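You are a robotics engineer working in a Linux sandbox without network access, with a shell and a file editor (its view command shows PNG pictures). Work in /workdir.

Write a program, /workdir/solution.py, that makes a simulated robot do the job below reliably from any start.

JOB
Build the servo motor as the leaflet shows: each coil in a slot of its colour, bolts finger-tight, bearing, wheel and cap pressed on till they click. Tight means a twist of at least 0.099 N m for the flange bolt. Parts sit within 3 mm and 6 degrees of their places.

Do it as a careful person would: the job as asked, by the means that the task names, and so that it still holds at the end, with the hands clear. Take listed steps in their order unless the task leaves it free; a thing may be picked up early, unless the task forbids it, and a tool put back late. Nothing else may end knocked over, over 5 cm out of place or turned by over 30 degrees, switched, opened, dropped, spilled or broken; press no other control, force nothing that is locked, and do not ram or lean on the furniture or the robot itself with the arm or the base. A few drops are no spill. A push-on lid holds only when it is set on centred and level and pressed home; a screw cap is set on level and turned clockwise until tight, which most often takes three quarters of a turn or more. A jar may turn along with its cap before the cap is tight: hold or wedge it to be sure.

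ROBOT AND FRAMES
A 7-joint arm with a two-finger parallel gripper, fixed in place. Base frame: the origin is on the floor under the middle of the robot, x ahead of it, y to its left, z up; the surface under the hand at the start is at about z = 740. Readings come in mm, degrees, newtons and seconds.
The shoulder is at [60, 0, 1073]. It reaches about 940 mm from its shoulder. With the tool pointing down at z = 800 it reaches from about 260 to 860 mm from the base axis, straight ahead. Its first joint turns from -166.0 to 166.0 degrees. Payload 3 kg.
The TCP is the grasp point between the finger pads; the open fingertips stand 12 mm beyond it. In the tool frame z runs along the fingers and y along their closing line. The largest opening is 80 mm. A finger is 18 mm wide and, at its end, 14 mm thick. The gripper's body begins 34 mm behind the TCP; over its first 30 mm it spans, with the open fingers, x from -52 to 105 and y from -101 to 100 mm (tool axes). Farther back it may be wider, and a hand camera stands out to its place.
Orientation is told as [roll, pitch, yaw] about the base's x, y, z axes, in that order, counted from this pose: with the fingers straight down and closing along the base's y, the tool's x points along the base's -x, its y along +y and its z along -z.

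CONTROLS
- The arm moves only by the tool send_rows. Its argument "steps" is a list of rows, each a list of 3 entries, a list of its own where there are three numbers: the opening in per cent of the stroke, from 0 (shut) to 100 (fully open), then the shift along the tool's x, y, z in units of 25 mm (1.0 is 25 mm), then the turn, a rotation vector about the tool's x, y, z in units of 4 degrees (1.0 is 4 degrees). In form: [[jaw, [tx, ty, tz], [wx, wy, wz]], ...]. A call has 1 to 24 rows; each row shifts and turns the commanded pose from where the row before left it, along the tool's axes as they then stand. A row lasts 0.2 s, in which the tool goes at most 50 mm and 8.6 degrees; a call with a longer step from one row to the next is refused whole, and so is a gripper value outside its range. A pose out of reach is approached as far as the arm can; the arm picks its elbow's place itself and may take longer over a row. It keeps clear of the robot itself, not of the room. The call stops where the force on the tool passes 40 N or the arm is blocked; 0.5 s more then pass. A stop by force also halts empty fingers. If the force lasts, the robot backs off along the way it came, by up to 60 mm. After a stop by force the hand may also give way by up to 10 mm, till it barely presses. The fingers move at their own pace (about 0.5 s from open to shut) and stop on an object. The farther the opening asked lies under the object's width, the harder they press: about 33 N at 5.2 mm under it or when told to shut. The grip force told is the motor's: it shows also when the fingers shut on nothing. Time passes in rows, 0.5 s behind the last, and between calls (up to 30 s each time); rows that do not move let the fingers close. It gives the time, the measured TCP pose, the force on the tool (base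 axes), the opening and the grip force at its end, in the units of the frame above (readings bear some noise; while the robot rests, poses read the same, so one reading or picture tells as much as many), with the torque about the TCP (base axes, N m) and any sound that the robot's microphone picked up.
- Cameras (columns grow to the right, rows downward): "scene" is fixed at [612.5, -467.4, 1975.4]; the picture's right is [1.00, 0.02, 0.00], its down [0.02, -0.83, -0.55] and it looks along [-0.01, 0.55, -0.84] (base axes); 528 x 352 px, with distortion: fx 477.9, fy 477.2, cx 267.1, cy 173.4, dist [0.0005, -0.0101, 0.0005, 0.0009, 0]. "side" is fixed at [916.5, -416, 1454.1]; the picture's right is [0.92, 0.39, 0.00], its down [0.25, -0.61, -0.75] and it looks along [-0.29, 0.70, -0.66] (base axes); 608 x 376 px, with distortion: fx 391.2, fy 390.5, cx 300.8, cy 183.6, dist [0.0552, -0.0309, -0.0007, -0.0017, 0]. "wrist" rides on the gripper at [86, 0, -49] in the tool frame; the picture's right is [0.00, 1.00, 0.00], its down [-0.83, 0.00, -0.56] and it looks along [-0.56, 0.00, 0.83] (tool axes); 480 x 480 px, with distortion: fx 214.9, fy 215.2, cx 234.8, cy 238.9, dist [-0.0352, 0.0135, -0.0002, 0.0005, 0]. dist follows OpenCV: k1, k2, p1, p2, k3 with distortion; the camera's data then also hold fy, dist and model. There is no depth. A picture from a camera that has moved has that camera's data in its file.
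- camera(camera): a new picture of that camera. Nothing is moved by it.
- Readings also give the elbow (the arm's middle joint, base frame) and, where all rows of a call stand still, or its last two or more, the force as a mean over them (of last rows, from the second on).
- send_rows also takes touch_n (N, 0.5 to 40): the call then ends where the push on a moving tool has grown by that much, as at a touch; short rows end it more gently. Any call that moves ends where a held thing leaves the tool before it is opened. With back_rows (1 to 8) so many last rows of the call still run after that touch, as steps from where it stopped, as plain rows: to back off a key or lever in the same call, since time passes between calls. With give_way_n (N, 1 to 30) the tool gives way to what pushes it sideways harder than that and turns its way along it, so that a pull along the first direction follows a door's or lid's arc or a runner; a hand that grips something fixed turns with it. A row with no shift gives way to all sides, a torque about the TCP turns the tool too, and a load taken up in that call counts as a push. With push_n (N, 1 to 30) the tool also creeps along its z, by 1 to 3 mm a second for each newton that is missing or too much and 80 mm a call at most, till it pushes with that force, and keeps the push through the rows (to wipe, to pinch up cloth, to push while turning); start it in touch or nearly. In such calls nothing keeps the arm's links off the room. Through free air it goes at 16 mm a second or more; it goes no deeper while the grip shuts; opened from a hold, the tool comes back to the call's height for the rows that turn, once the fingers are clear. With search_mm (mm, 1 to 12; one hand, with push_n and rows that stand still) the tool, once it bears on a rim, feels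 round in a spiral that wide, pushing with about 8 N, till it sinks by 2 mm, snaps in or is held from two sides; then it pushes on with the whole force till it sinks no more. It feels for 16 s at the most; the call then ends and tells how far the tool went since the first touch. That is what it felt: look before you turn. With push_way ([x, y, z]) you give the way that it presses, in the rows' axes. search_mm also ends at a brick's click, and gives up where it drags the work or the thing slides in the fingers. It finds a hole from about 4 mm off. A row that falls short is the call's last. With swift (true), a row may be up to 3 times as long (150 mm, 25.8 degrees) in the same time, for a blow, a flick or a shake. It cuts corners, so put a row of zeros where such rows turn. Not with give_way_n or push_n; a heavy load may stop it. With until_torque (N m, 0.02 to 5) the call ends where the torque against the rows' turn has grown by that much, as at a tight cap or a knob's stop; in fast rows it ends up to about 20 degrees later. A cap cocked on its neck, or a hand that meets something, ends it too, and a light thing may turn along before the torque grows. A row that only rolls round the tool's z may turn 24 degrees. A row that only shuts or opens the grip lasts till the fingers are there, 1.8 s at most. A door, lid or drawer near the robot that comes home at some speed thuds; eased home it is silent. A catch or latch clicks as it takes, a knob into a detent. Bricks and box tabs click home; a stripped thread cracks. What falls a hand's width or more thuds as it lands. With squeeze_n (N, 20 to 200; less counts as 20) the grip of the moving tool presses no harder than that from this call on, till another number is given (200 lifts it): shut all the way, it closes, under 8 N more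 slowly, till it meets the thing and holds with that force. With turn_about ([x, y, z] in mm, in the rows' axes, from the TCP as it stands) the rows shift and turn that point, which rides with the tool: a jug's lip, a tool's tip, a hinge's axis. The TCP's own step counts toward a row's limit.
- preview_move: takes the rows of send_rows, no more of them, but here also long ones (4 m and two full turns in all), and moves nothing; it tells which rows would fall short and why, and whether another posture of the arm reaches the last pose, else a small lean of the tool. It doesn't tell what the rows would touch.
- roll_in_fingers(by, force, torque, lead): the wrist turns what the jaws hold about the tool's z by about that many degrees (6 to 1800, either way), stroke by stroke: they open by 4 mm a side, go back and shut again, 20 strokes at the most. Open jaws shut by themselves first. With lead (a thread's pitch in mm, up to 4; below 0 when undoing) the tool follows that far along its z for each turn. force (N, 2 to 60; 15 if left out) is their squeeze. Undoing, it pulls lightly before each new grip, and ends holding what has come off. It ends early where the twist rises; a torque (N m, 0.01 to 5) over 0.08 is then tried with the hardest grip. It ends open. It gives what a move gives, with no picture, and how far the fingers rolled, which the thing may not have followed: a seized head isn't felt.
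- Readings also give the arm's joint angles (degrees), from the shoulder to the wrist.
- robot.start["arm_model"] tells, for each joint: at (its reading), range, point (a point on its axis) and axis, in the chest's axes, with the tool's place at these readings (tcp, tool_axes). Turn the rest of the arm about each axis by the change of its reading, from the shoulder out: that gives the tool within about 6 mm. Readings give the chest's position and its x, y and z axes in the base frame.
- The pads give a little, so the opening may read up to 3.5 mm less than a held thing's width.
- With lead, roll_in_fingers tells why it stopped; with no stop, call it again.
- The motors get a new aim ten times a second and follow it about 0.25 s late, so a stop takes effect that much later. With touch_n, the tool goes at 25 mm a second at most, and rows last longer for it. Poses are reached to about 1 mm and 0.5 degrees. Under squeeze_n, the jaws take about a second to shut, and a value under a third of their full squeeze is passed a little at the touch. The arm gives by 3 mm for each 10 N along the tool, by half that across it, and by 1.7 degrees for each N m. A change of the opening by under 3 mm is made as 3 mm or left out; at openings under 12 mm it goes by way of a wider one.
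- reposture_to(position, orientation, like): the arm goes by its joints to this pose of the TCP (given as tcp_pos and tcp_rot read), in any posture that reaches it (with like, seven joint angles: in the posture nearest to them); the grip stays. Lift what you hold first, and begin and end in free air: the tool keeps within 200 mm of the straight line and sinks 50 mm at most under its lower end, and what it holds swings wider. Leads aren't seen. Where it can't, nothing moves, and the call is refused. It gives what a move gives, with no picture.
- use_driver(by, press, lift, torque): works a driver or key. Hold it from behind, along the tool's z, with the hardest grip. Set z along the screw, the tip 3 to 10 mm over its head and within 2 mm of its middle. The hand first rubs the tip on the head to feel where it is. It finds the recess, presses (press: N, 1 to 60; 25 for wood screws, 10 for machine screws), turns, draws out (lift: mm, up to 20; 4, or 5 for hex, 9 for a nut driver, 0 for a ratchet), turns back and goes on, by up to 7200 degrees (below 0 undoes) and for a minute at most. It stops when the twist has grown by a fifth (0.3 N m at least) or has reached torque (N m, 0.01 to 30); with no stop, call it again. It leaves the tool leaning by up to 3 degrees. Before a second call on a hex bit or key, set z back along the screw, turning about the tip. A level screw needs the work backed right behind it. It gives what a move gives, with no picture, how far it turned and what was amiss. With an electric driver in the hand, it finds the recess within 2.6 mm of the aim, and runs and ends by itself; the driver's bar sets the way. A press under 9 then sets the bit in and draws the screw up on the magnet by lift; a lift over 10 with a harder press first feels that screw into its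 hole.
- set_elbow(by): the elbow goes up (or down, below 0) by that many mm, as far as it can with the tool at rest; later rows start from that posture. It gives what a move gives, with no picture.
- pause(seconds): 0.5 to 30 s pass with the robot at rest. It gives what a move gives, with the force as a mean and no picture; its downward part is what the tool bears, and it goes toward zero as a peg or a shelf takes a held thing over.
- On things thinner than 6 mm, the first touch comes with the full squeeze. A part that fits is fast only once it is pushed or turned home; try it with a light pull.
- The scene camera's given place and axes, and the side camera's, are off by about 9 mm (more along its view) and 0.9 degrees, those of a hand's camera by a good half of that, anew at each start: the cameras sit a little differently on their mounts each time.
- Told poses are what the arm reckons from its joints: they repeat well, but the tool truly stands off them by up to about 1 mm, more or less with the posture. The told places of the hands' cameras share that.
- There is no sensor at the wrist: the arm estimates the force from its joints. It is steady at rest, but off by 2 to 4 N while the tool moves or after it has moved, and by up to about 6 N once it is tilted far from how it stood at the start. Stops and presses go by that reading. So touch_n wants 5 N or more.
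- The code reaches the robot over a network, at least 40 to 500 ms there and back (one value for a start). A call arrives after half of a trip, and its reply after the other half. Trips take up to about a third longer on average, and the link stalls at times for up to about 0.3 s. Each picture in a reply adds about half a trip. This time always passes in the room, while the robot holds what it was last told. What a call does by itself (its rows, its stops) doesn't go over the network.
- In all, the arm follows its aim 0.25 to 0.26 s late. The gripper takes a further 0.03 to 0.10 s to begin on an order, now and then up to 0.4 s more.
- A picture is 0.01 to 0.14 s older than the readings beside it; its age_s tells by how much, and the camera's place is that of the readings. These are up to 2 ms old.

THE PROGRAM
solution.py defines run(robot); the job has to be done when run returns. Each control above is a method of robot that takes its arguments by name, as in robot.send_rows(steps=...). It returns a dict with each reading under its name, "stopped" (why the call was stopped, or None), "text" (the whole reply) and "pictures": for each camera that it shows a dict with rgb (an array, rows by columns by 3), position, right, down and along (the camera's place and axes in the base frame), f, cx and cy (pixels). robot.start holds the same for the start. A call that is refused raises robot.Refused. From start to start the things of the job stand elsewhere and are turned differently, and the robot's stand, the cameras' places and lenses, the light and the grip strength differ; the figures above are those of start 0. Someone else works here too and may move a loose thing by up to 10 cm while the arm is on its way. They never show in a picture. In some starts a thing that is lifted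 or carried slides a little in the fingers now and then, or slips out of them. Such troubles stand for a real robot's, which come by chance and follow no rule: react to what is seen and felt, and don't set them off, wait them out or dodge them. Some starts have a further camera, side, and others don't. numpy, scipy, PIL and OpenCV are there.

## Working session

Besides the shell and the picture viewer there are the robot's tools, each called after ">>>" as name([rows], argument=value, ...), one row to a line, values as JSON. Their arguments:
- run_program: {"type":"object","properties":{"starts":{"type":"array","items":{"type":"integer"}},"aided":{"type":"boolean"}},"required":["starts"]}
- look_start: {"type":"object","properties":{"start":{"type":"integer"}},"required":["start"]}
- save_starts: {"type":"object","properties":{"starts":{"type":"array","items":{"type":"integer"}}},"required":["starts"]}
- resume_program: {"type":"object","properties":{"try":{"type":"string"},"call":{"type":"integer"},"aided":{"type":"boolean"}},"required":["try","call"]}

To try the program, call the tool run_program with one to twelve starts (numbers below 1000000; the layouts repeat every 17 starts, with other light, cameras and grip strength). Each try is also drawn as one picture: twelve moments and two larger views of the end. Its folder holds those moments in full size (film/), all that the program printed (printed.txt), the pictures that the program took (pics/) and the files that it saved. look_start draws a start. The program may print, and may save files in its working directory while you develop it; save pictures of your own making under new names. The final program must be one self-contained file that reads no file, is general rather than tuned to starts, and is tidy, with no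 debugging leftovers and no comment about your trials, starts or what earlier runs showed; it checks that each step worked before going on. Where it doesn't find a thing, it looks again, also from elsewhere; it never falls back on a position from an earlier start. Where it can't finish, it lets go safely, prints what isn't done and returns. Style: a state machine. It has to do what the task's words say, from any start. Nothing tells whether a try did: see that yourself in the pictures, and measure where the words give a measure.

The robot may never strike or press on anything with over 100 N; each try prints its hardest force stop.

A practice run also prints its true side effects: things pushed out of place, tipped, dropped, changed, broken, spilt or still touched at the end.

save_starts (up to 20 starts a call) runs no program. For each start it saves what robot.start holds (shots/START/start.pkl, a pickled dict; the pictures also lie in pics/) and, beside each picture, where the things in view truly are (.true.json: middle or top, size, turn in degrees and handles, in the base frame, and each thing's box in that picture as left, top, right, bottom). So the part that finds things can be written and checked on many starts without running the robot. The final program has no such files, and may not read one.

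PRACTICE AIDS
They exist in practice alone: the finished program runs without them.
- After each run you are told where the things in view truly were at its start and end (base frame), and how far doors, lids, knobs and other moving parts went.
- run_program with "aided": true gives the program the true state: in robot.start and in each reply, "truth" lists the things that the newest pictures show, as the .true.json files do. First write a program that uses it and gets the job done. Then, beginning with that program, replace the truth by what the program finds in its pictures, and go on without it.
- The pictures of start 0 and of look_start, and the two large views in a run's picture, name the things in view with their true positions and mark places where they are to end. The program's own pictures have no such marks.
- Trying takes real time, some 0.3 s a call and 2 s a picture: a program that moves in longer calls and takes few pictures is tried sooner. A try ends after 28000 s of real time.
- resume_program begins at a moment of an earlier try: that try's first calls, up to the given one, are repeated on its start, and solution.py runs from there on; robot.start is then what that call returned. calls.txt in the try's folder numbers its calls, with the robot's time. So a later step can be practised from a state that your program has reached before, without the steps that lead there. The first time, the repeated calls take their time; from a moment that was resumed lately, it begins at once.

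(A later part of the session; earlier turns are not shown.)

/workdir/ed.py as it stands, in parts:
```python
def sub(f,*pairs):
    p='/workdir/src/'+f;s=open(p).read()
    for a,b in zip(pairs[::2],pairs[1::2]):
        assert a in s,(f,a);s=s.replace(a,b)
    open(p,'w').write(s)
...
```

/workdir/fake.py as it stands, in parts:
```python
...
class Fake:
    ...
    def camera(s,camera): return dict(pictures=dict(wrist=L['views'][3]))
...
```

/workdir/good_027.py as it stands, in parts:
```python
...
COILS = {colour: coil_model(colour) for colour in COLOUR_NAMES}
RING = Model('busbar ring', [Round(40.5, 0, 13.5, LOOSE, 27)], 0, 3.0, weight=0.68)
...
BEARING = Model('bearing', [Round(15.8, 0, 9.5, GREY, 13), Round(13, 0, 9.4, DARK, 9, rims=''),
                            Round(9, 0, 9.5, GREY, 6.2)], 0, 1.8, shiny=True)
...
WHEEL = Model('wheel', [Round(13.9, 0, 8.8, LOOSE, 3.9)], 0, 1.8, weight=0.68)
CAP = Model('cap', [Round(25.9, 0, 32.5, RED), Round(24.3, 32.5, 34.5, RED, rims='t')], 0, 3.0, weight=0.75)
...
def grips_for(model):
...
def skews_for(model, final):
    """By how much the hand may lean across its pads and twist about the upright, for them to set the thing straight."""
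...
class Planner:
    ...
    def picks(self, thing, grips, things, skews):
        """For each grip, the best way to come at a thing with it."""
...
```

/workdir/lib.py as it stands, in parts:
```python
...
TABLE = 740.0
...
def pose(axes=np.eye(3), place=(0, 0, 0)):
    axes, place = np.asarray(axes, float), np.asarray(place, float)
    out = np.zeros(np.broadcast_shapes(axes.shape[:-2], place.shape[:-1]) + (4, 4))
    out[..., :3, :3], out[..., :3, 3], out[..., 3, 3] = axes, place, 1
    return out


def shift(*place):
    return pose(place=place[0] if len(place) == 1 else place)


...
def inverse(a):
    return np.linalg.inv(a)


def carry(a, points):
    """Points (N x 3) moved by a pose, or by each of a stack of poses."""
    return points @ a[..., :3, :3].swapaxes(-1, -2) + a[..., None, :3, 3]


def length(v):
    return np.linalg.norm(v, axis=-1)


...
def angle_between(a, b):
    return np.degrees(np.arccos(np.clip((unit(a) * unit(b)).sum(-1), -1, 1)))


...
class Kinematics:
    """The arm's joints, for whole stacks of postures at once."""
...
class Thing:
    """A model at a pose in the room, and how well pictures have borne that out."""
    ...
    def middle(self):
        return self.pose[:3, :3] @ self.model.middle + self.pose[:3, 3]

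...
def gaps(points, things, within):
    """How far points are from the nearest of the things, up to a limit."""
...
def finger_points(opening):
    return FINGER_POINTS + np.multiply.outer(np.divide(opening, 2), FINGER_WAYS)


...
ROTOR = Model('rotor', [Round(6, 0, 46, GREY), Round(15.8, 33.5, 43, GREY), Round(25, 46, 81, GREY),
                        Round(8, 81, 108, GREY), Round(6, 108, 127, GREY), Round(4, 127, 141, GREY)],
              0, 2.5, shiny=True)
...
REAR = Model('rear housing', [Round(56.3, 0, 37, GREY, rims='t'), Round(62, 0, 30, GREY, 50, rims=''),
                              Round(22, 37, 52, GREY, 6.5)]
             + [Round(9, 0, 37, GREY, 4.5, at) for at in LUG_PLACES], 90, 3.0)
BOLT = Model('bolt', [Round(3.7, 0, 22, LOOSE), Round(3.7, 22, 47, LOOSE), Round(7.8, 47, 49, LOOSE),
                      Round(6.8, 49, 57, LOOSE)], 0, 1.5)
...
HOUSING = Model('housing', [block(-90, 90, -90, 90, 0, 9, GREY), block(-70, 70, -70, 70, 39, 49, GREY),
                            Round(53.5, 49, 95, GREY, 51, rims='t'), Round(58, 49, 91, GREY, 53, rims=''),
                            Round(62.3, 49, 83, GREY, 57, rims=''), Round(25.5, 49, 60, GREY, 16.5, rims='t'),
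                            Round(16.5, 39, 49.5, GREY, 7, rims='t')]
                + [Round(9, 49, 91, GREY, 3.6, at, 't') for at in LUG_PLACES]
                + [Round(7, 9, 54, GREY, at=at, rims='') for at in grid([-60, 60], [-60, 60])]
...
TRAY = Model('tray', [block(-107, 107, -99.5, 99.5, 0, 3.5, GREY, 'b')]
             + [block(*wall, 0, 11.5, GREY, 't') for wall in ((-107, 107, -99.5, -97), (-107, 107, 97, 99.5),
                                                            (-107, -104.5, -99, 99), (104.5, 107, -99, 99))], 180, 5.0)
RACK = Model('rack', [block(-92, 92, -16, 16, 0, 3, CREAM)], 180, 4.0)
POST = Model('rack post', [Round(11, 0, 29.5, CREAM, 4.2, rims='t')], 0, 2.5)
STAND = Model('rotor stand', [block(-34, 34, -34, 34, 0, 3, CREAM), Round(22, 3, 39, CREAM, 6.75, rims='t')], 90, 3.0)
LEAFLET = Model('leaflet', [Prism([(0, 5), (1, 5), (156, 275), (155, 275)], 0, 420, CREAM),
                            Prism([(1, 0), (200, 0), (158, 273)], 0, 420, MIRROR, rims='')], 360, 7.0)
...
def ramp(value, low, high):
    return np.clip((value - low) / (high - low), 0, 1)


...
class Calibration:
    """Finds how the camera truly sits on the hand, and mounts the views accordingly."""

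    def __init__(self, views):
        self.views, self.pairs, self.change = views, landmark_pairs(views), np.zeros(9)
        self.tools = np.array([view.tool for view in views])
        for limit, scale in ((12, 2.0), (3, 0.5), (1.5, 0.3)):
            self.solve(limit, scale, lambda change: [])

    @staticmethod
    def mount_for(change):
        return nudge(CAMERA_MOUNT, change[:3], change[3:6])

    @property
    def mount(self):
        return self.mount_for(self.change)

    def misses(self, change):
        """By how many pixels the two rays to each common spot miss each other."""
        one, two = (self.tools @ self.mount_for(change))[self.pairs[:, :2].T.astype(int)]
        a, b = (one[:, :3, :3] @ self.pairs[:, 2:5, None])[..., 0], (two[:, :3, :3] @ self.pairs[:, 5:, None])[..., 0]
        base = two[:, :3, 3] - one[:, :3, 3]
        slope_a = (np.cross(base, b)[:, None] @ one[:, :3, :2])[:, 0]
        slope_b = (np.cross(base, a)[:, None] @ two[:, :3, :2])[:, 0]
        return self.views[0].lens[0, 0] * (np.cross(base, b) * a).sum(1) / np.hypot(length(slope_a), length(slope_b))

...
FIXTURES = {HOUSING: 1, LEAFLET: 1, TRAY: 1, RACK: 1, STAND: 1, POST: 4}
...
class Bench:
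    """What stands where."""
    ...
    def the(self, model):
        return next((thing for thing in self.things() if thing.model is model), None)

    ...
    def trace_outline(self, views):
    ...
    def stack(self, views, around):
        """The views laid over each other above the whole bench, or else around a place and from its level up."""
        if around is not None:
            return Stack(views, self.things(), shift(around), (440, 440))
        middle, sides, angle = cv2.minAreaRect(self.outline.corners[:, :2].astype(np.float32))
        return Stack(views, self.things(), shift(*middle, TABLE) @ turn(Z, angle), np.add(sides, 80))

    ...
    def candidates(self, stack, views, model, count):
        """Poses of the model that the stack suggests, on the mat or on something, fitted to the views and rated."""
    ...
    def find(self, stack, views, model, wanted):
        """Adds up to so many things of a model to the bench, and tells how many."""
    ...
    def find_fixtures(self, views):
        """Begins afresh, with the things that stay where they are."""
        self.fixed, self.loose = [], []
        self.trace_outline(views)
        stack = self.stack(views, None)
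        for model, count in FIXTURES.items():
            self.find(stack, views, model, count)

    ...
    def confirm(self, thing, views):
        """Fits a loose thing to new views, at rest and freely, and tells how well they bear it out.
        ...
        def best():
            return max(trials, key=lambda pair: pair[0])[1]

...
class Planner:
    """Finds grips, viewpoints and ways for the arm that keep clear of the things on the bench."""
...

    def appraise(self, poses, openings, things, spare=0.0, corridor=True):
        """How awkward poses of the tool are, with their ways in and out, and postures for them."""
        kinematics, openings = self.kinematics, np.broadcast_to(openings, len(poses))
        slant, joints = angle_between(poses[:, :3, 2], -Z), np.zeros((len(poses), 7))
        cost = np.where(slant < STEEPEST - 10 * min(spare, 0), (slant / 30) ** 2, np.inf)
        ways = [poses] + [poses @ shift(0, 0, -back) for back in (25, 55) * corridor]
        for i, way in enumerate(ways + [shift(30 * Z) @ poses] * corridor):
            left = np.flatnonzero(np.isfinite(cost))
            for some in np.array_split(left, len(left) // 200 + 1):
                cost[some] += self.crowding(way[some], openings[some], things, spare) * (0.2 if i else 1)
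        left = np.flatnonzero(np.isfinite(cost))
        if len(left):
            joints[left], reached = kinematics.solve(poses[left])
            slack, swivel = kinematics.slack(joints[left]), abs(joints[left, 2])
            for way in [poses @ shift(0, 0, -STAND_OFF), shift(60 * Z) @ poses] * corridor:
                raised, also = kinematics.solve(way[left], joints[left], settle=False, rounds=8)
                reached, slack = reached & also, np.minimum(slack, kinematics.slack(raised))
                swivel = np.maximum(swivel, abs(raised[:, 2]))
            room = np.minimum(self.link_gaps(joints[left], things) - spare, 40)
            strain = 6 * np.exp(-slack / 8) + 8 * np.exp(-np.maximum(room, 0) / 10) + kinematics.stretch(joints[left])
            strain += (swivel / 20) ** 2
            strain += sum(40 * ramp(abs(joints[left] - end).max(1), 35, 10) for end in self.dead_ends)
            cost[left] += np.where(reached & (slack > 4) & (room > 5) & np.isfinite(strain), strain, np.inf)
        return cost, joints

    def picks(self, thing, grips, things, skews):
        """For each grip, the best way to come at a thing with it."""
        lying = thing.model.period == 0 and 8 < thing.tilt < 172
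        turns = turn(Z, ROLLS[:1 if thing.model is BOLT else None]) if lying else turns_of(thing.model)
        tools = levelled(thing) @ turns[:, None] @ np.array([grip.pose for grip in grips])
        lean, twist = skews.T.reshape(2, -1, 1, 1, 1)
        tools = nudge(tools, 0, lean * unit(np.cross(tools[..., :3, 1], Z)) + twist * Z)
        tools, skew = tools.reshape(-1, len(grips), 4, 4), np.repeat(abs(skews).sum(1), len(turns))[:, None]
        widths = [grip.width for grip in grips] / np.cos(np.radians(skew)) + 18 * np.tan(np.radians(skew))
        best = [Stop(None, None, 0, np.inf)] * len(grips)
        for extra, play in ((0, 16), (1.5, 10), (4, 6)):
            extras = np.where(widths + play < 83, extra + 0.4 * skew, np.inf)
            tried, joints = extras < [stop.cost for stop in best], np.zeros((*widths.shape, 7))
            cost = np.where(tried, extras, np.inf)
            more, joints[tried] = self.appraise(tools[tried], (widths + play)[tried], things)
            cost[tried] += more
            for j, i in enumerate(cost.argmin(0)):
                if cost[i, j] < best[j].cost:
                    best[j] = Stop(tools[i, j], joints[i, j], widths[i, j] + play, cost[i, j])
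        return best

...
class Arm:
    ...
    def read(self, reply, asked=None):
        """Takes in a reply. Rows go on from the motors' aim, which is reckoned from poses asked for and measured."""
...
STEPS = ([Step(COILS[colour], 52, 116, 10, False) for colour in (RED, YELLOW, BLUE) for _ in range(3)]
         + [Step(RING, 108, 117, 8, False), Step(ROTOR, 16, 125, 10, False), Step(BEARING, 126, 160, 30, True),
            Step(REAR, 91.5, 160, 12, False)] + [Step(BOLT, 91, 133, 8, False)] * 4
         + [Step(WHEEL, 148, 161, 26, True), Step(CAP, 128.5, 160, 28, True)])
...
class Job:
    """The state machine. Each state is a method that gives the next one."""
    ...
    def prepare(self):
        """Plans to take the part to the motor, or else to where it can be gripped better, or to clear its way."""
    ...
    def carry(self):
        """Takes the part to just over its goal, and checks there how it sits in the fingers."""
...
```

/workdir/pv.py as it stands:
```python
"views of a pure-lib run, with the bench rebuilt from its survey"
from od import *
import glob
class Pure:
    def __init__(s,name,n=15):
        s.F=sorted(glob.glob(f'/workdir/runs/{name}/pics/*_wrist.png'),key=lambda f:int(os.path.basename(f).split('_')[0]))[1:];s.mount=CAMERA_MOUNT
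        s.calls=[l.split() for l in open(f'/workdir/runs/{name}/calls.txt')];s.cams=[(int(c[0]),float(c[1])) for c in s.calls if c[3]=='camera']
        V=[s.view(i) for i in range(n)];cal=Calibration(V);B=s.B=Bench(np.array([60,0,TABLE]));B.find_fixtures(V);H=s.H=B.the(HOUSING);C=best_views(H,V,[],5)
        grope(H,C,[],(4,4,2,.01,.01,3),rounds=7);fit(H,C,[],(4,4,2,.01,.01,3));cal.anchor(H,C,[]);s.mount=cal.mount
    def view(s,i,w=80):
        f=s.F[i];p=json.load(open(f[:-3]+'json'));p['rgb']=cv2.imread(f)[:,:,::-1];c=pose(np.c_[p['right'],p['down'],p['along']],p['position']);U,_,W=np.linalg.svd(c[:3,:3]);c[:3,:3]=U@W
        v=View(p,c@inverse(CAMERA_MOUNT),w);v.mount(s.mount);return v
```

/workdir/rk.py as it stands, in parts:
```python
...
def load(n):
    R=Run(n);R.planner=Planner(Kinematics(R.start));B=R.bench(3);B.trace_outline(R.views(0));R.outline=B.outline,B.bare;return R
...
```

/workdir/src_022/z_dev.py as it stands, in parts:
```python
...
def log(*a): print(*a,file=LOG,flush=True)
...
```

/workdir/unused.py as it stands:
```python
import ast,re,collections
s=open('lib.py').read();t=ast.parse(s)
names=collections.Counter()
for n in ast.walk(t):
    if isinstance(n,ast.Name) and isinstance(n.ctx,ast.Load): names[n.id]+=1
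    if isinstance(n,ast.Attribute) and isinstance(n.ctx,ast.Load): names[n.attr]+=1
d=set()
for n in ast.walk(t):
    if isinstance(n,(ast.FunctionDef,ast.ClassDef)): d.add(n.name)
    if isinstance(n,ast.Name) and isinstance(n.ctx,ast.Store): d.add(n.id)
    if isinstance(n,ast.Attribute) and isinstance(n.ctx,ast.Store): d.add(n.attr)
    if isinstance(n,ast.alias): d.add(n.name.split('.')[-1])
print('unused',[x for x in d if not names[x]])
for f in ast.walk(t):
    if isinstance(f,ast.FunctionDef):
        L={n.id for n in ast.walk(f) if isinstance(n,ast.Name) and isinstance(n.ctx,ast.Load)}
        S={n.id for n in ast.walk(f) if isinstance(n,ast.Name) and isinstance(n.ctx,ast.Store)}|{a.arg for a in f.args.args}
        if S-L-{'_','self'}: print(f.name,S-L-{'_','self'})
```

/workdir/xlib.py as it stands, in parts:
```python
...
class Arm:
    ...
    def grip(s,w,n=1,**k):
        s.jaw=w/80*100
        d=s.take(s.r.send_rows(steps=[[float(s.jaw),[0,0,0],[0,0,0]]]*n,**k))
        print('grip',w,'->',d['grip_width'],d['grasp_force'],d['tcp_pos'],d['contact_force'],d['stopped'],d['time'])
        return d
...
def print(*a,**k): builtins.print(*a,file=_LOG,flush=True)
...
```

```bash
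cd /workdir && for f in runs/01[7-9]*/log.txt runs/02[0-6]*/log.txt; do awk -v f=$f '/^[A-Z_]+ \[/{st=$1" "$2" "$3" "$4} /stopped/ && /force/ && !/as much as was asked/ && !/ roll / && !/keys/ {print substr(f,6,12), st, "|", prev; print "      ", substr($0,1,170)} {prev=substr($0,1,90)}' $f; done | sed 's/  */ /g' | head -30
```

```text
017_start85/ GRASP [112] yellow coil | #308 t713 send12 {'touch_n': 8.0} [546.4 445. 753.2] F [-2. -2. 0.4] w 45.9 
 #309 t714 send1 [547.2 446.1 758.9] F [-2.3 -2.6 9.5] w 25.4 stopped in row 1: the force on the tool passed its limit at 40 N (the readings are from after the stop);
017_start91/ GRASP [81] yellow coil | #229 t590 send12 {'touch_n': 8.0} [159.1 404.5 792.6] F [-2.2 -0.4 0.4] w 51.8 
 #230 t591 send1 [154.5 403.6 791.7] F [-2.3 0.4 0.6] w 39.2 stopped in row 1: the force on the tool passed its limit at 40 N (the readings are from after the stop);
017_start91/ APPROACH [227] bolt [333.4 | REFUSED reposture_to it found no way there; nothing moved
 #561 t1187 repo [227. 362.7 845.1] F [-1.8 -1.2 3.2] w 49.7 stopped: the force on the tool passed its limit at 40 N (the readings are from after the stop); the comm
017_start94/ GRASP [170] bolt [512.5 | #394 t756 send12 {'touch_n': 8.0} [532.8 633.1 763.2] F [-0.5 -2.2 0.2] w 44.1 
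 #395 t757 send1 [533.1 633.8 765.7] F [-0.3 -1.6 0.9] w 0.0 stopped in row 1: the force on the tool passed its limit at 40 N (the readings are from after the stop); 
019_start134 INSERT [88] blue coil | #203 t381 send8 {'push_n': 10} [493. 322. 865.3] F [-0.4 1.8 8.4] w 20.2 
 #204 t385 send8 {'push_n': 10, 'search_mm': 3} [493.2 323.8 849.7] F [3. 0.9 2.9] w 20.2 the tool went since the first touch: [0.0, 1.7, -15.7] | stopped in row 8: th
```

```bash
cd /workdir && cat > q.py <<'EOF'
from pv import *
for name,idx in (('027_start254',((157,57),(164,57))),('027_start242',((149,8),(184,8),(201,8)))):
    P=Pure(name);V=[P.view(i) for i in range(15)];B=P.B;B.find_fixtures(V)
    pickle.dump((P.mount,[(t.model.name,t.pose) for t in B.fixed]),open(f'/tmp/p{name[-3:]}.pkl','wb'))
    for i,w in idx:
        v=P.view(i);tool=v.tool@shift(0,0,75) if hasattr(v,'tool') else v.camera@inverse(P.mount)@shift(0,0,75)
        print(name,i,tool[:3,3],angle_between(tool[:3,2],-Z),[(o,round(float(gaps(carry(tool,finger_points(o)),B.fixed,9.).min()),1)) for o in np.arange(w,81 if w>50 else 50,4)])
EOF
timeout 500 python3 q.py
```

```text
027_start254 157 [509.44 428.3  754.97] 9.876538094133407 [(np.int64(57), 2.5), (np.int64(61), 2.3), (np.int64(65), 2.1), (np.int64(69), 2.0), (np.int64(73), 1.8), (np.int64(77), 1.6)]
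027_start254 164 [508.85 428.19 755.1 ] 10.21515478448083 [(np.int64(57), 2.0), (np.int64(61), 2.1), (np.int64(65), 4.1), (np.int64(69), 6.0), (np.int64(73), 8.0), (np.int64(77), 9.0)]
027_start242 149 [689.45  80.59 761.01] 30.142496361866584 [(np.int64(8), -0.6), (np.int64(12), -1.2), (np.int64(16), -1.1), (np.int64(20), -0.2), (np.int64(24), 1.5), (np.int64(28), 2.7), (np.int64(32), 2.7), (np.int64(36), 2.7), (np.int64(40), 2.7), (np.int64(44), 2.7), (np.int64(48), 2.7)]
027_start242 184 [689.97  79.46 760.13] 30.14968687427708 [(np.int64(8), -1.1), (np.int64(12), -0.7), (np.int64(16), -1.2), (np.int64(20), 0.1), (np.int64(24), 1.7), (np.int64(28), 1.7), (np.int64(32), 1.7), (np.int64(36), 1.7), (np.int64(40), 1.7), (np.int64(44), 1.7), (np.int64(48), 1.7)]
027_start242 201 [688.38  80.61 760.89] 30.087951268636385 [(np.int64(8), -1.2), (np.int64(12), -1.0), (np.int64(16), -0.3), (np.int64(20), -1.0), (np.int64(24), 0.7), (np.int64(28), 2.5), (np.int64(32), 2.5), (np.int64(36), 2.5), (np.int64(40), 2.5), (np.int64(44), 2.5), (np.int64(48), 2.5)]
```

```bash
cd /workdir && cat > e.py <<'EOF'
from ed import *
sub('k_plan.py',
'''    def appraise(self, poses''','''    @staticmethod
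    def hindrance(poses, openings, widths, things):
        """How surely the fingers would meet something fixed while they shut."""
        fixed = [thing for thing in things if thing.model in FIXTURES]
        room = np.min([gaps(carry(poses, finger_points(opening)), fixed, 1.0).min(1)
                       for opening in np.linspace(widths, openings, 4, endpoint=False)], 0)
        return 25 * ramp(room, 0.2, -0.8)

    def appraise(self, poses''',
'''        widths = [grip.width for grip in grips] / np.cos(np.radians(skew)) + 18 * np.tan(np.radians(skew))
''','''        shut = np.array([grip.width for grip in grips])
        widths = shut / np.cos(np.radians(skew)) + 18 * np.tan(np.radians(skew))
''',
'''            for j, i in enumerate(cost.argmin(0)):
                if cost[i, j] < best[j].cost:
''','''            for j in np.flatnonzero(np.isfinite(cost).any(0)):
                free = np.isfinite(cost[:, j])
                cost[free, j] += self.hindrance(tools[free, j], widths[free, j] + play, shut[j], things)
                i = cost[:, j].argmin()
                if cost[i, j] < best[j].cost:
''')
EOF
python3 e.py && sh build.sh && cp good_027.py solution.py && awk 'length>120' lib.py; grep -n "def ramp" -A3 lib.py; cat st.py | cut -c1-240 | head -30
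cat > q.py <<'EOF'
from pv import *
M={m.name:m for m in [HOUSING,LEAFLET,TRAY,RACK,POST,STAND]}
name='027_start242';P=Pure.__new__(Pure);P.F=sorted(glob.glob(f'/workdir/runs/{name}/pics/*_wrist.png'),key=lambda f:int(os.path.basename(f).split('_')[0]))[1:]
P.mount,fixed=pickle.load(open('/tmp/p242.pkl','rb'))
start=pickle.load(open('/workdir/runs/018_start107/log.pkl','rb'))['start']
B=Bench(np.array([60,0,TABLE]));B.trace_outline([P.view(i) for i in range(15)]);B.fixed=[Thing(M[n],p) for n,p in fixed];H=B.the(HOUSING)
B.fitted=[Thing(ROTOR,H.pose@shift(16*Z)),Thing(REAR,H.pose@shift(91.5*Z))]
V=[P.view(i) for i in range(149,154)];B.find(B.stack(V,np.array([689,80,TABLE])),V,BOLT,1);b=B.loose[0];print(b.middle,b.tilt,b.score)
J=Job.__new__(Job);J.bench=B;J.steps=STEPS[13:];J.part=b;J.hold=None;J.attempts=1;J.misses=Counter();J.failures=Counter()
for h in (0,1):
    J.planner=Planner(Kinematics(start))
    if not h: J.planner.hindrance=lambda *a:0
    t=time.time();r=J.prepare();p=J.plan
    print(h,r.__name__,J.target.home,p.grip.width,p.grip.cost,p.pick.cost,p.pick.opening,p.pick.pose[:3,3],time.time()-t,[round(float(gaps(carry(p.pick.pose,finger_points(o)),B.fixed,9.).min()),1) for o in np.linspace(p.grip.width,p.pick.opening,5)])
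EOF
timeout 500 python3 q.py
```

```text
502:def ramp(value, low, high):
503-    return np.clip((value - low) / (high - low), 0, 1)
504-
505-
"planner stress test: parts dropped or moved near where they stood. args: seed, minutes"
import sys,time,pickle;sys.path.insert(0,'/workdir')
from lib import *
np.set_printoptions(suppress=True,linewidth=200,precision=2)
D=pickle.load(open('states.pkl','rb'));M={m.name:m for m in [HOUSING,LEAFLET,TRAY,RACK,POST,STAND,REAR,CAP,RING,ROTOR,BEARING,WHEEL,BOLT,*COILS.values()]}
def case(seed):
    r=np.random.default_rng(seed);L=seed%17;d=D[L]
    kind=r.choice(['coil','rotor','bolt','other'],p=[.4,.15,.25,.2])
    n=r.choice([k for k in dict(coil=range(11,20),rotor=[9],bolt=range(3,7),other=[1,2,7,8,10])[kind] if k in d['S']] or [19]);S=d['S'][n]
    J=Job.__new__(Job);J.planner=Planner(Kinematics(d['start']));J.bench=B=Bench(J.planner.kinematics.shoulder*[1,1,0]+TABLE*Z)
    B.outline,B.bare=Prism(d['corners'],-1e4,1e4,MAT),d['bare']
    for k in('fixed','loose','fitted'): setattr(B,k,[Thing(M[m],p,c) for m,p,c in S[k]])
    J.steps=STEPS[-n:];J.slots=S['slots'];J.hold=None;J.failures,J.misses=Counter(),Counter()
    J.part=p=min((t for t in B.loose if t.model.name==S['part'][0]),key=lambda t:length(t.pose[:3,3]-S['part'][1][:3,3]));m=p.model;c=p.middle
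    ups=[(1,0,.08)] if m is BOLT else [X] if m is ROTOR else [Z,Z,X] if m is CAP else [Z,X,-X,-X,(.29,1,0),(.29,-1,0)] if m in COILS.values() else [Z]
    up=ups[r.integers(len(ups))]
    for i in range(300):
        at=c*[1,1,0]+heading(r.uniform(0,360))*r.uniform(10,100)+TABLE*Z
        at=B.ground(at[None],B.supports(*B.loose))[0]
        p.pose=shift(at)@turn(Z,r.uniform(0,360))@resting(m,up)
        if at[2]<TABLE+5 and B.margin(at[None])[0]>25 and gaps(carry(p.pose,m.shell),B.things(p),5.).min()>-.3: break
    return J,f'{seed} L{L} {m.name} up{np.array(up)} {p.middle.round()}'
if __name__=='__main__':
  t0=time.time();seed=int(sys.argv[1])
  while time.time()-t0<60*float(sys.argv[2]):
    J,text=case(seed);seed+=1;p=J.part;way=[];ok=False
    for J.attempts in range(1,9):
        J.part=p;r=J.prepare().__name__
        if r=='inspect': way.append('N:'+J.part.model.name[:4]);r=J.prepare().__name__
        if r=='rake': J.part.pose=shift(J.stroke[1])@J.part.pose;way.append(f'rake{length(J.stroke[1]):.0f}');J.failures.pop(J.part,0)Traceback (most recent call last):
  File "/workdir/q.py", line 8, in <module>
    V=[P.view(i) for i in range(149,154)];B.find(B.stack(V,np.array([689,80,TABLE])),V,BOLT,1);b=B.loose[0];print(b.middle,b.tilt,b.score)
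                                                                                                 ~~~~~~~^^^
IndexError: list index out of range
```

```bash
cd /workdir && python3 - <<'EOF'
s=open('q.py').read()
s=s.replace("V=[P.view(i) for i in range(149,154)];B.find(B.stack(V,np.array([689,80,TABLE])),V,BOLT,1);b=B.loose[0];",
"V=[P.view(i) for i in range(150,154)];c=B.candidates(B.stack(V,np.array([689,80,TABLE])),V,BOLT,6);print([(x.middle.round(),round(x.tilt),round(float(x.score),2)) for x in c[:5]]);b=min(c[:5],key=lambda x:length(x.middle-[689,80,750]));print(B.confirm(b,[P.view(148),P.view(149,50)]));B.loose=[b];")
open('q.py','w').write(s)
EOF
timeout 500 python3 q.py
```

```text
[(array([690.,  75., 754.]), 114, 0.29), (array([883.,   7., 755.]), 104, 0.27), (array([886.,   7., 748.]), 83, 0.27), (array([880.,  -5., 754.]), 109, 0.22), (array([881., -15., 753.]), 109, 0.22)]
0.5355150179690695
[690.18  87.43 749.79] 85.42799528159271 0.5355150179690695
0 approach True 8 0.4444444444444444 6.324636099979365 24.0 [688.94  80.25 760.41] 6.504556655883789 [-1.0, -1.2, -1.2, -0.8, 0.9]
1 rake True 8 0.4444444444444444 31.324636099979365 24.0 [688.94  80.25 760.41] 16.69744634628296 [-1.0, -1.2, -1.2, -0.8, 0.9]
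```

```bash
cd /workdir && cat > cmpp.py <<'EOF'
"recorded picks with and without the closing check"
import os;os.environ['OMP_NUM_THREADS']=os.environ['OPENBLAS_NUM_THREADS']='1'
from od import *
M={m.name:m for m in [HOUSING,LEAFLET,TRAY,RACK,POST,STAND,REAR,CAP,RING,ROTOR,BEARING,WHEEL,BOLT,*COILS.values()]}
for name in sys.argv[1:]:
    D=pickle.load(open(f'runs/{name}/log.pkl','rb'));S=D['states'];K=Kinematics(D['start']);del D;n=0;out=[];T=[0,0]
    for k,s in enumerate(S[:-1]):
        if s['name']!='prepare': continue
        part=Thing(M[s['part'][0]],s['part'][1]);th=[Thing(M[m],p) for m,p,c in s['fixed']+s['loose']+s['fitted'] if not np.allclose(p,part.pose)]
        if gaps(carry(part.pose,part.model.shell),[t for t in th if t.model in FIXTURES],40.).min()>35: continue
        n+=1;r=[]
        for h in (0,1):
            P=Planner(K);t=time.time()
            if not h: P.hindrance=lambda *a:0
            G=[g for g in grips_for(part.model) if g.final];picks=P.picks(part,G,th,skews_for(part.model,True));T[h]+=time.time()-t
            r.append(min((g.cost+p.cost,g.width,p.opening) for g,p in zip(G,picks)))
        if abs(r[0][0]-r[1][0])>.3: out.append(f"{k} {part.model.name} {r[0][0]:.1f}->{r[1][0]:.1f} next {[x['name'] for x in S[k+1:k+4]]}")
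    print(name,n,np.round(T),out,flush=True)
EOF
(timeout 560 python3 cmpp.py 017_start85 017_start86 017_start87 017_start88 017_start91 017_start94 018_start107 018_start109 018_start110 > /tmp/c1.txt 2>&1) & cd /workdir; timeout 560 python3 cmpp.py 018_start113 018_start118 019_start131 019_start132 019_start133 019_start134 022_start144 022_start145 022_start146 022_start152 > /tmp/c2.txt 2>&1; wait; cat /tmp/c1.txt /tmp/c2.txt | cut -c1-400
```

```text
017_start85 19 [3. 3.] []
017_start86 5 [1. 1.] []
017_start87 15 [2. 3.] []
017_start88 6 [1. 1.] []
017_start91 21 [3. 3.] []
017_start94 28 [3. 3.] []
018_start107 18 [1. 1.] []
018_start109 9 [2. 3.] []
018_start110 13 [3. 3.] []
018_start113 22 [4. 4.] []
018_start118 36 [4. 4.] []
019_start131 12 [3. 3.] []
019_start132 12 [2. 2.] []
019_start133 10 [2. 2.] []
019_start134 9 [2. 2.] []
022_start144 20 [3. 4.] []
022_start145 12 [2. 2.] []
022_start146 15 [2. 2.] []
022_start152 18 [2. 3.] []
```

```bash
cd /workdir && sh build.sh && python3 unused.py; awk 'length>120' lib.py; (timeout 300 python3 st.py 5000 3 > /tmp/s1.txt 2>&1 &) ; timeout 400 python3 fake.py 4 | tail -2; sleep 100; tail -4 /tmp/s1.txt | cut -c1-200; wc -l /tmp/s1.txt; cp lib.py solution.py; cp lib.py good_028.py
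```

```text
unused ['_', '__init__', 'numpy']
outline {'eye', 'step'}
The motor is built.
ok   5019 L4 cap up[0. 0. 1.] [ 606. -369.  757.] HOME(w52 g0 p1)
ok   5020 L5 rotor up[1. 0. 0.] [ 774. -197.  765.] move(w50 g8 p4) move(w50 g8 p3) HOME(w12 g0 p1)
ok   5021 L6 rotor up[1. 0. 0.] [488. 172. 765.] move(w50 g8 p2) HOME(w12 g0 p1)
ok   5022 L7 bolt up[1.   0.   0.08] [571. 350. 746.] move(w8 g0 p20) HOME(w8 g2 p1)
23 /tmp/s1.txt
```

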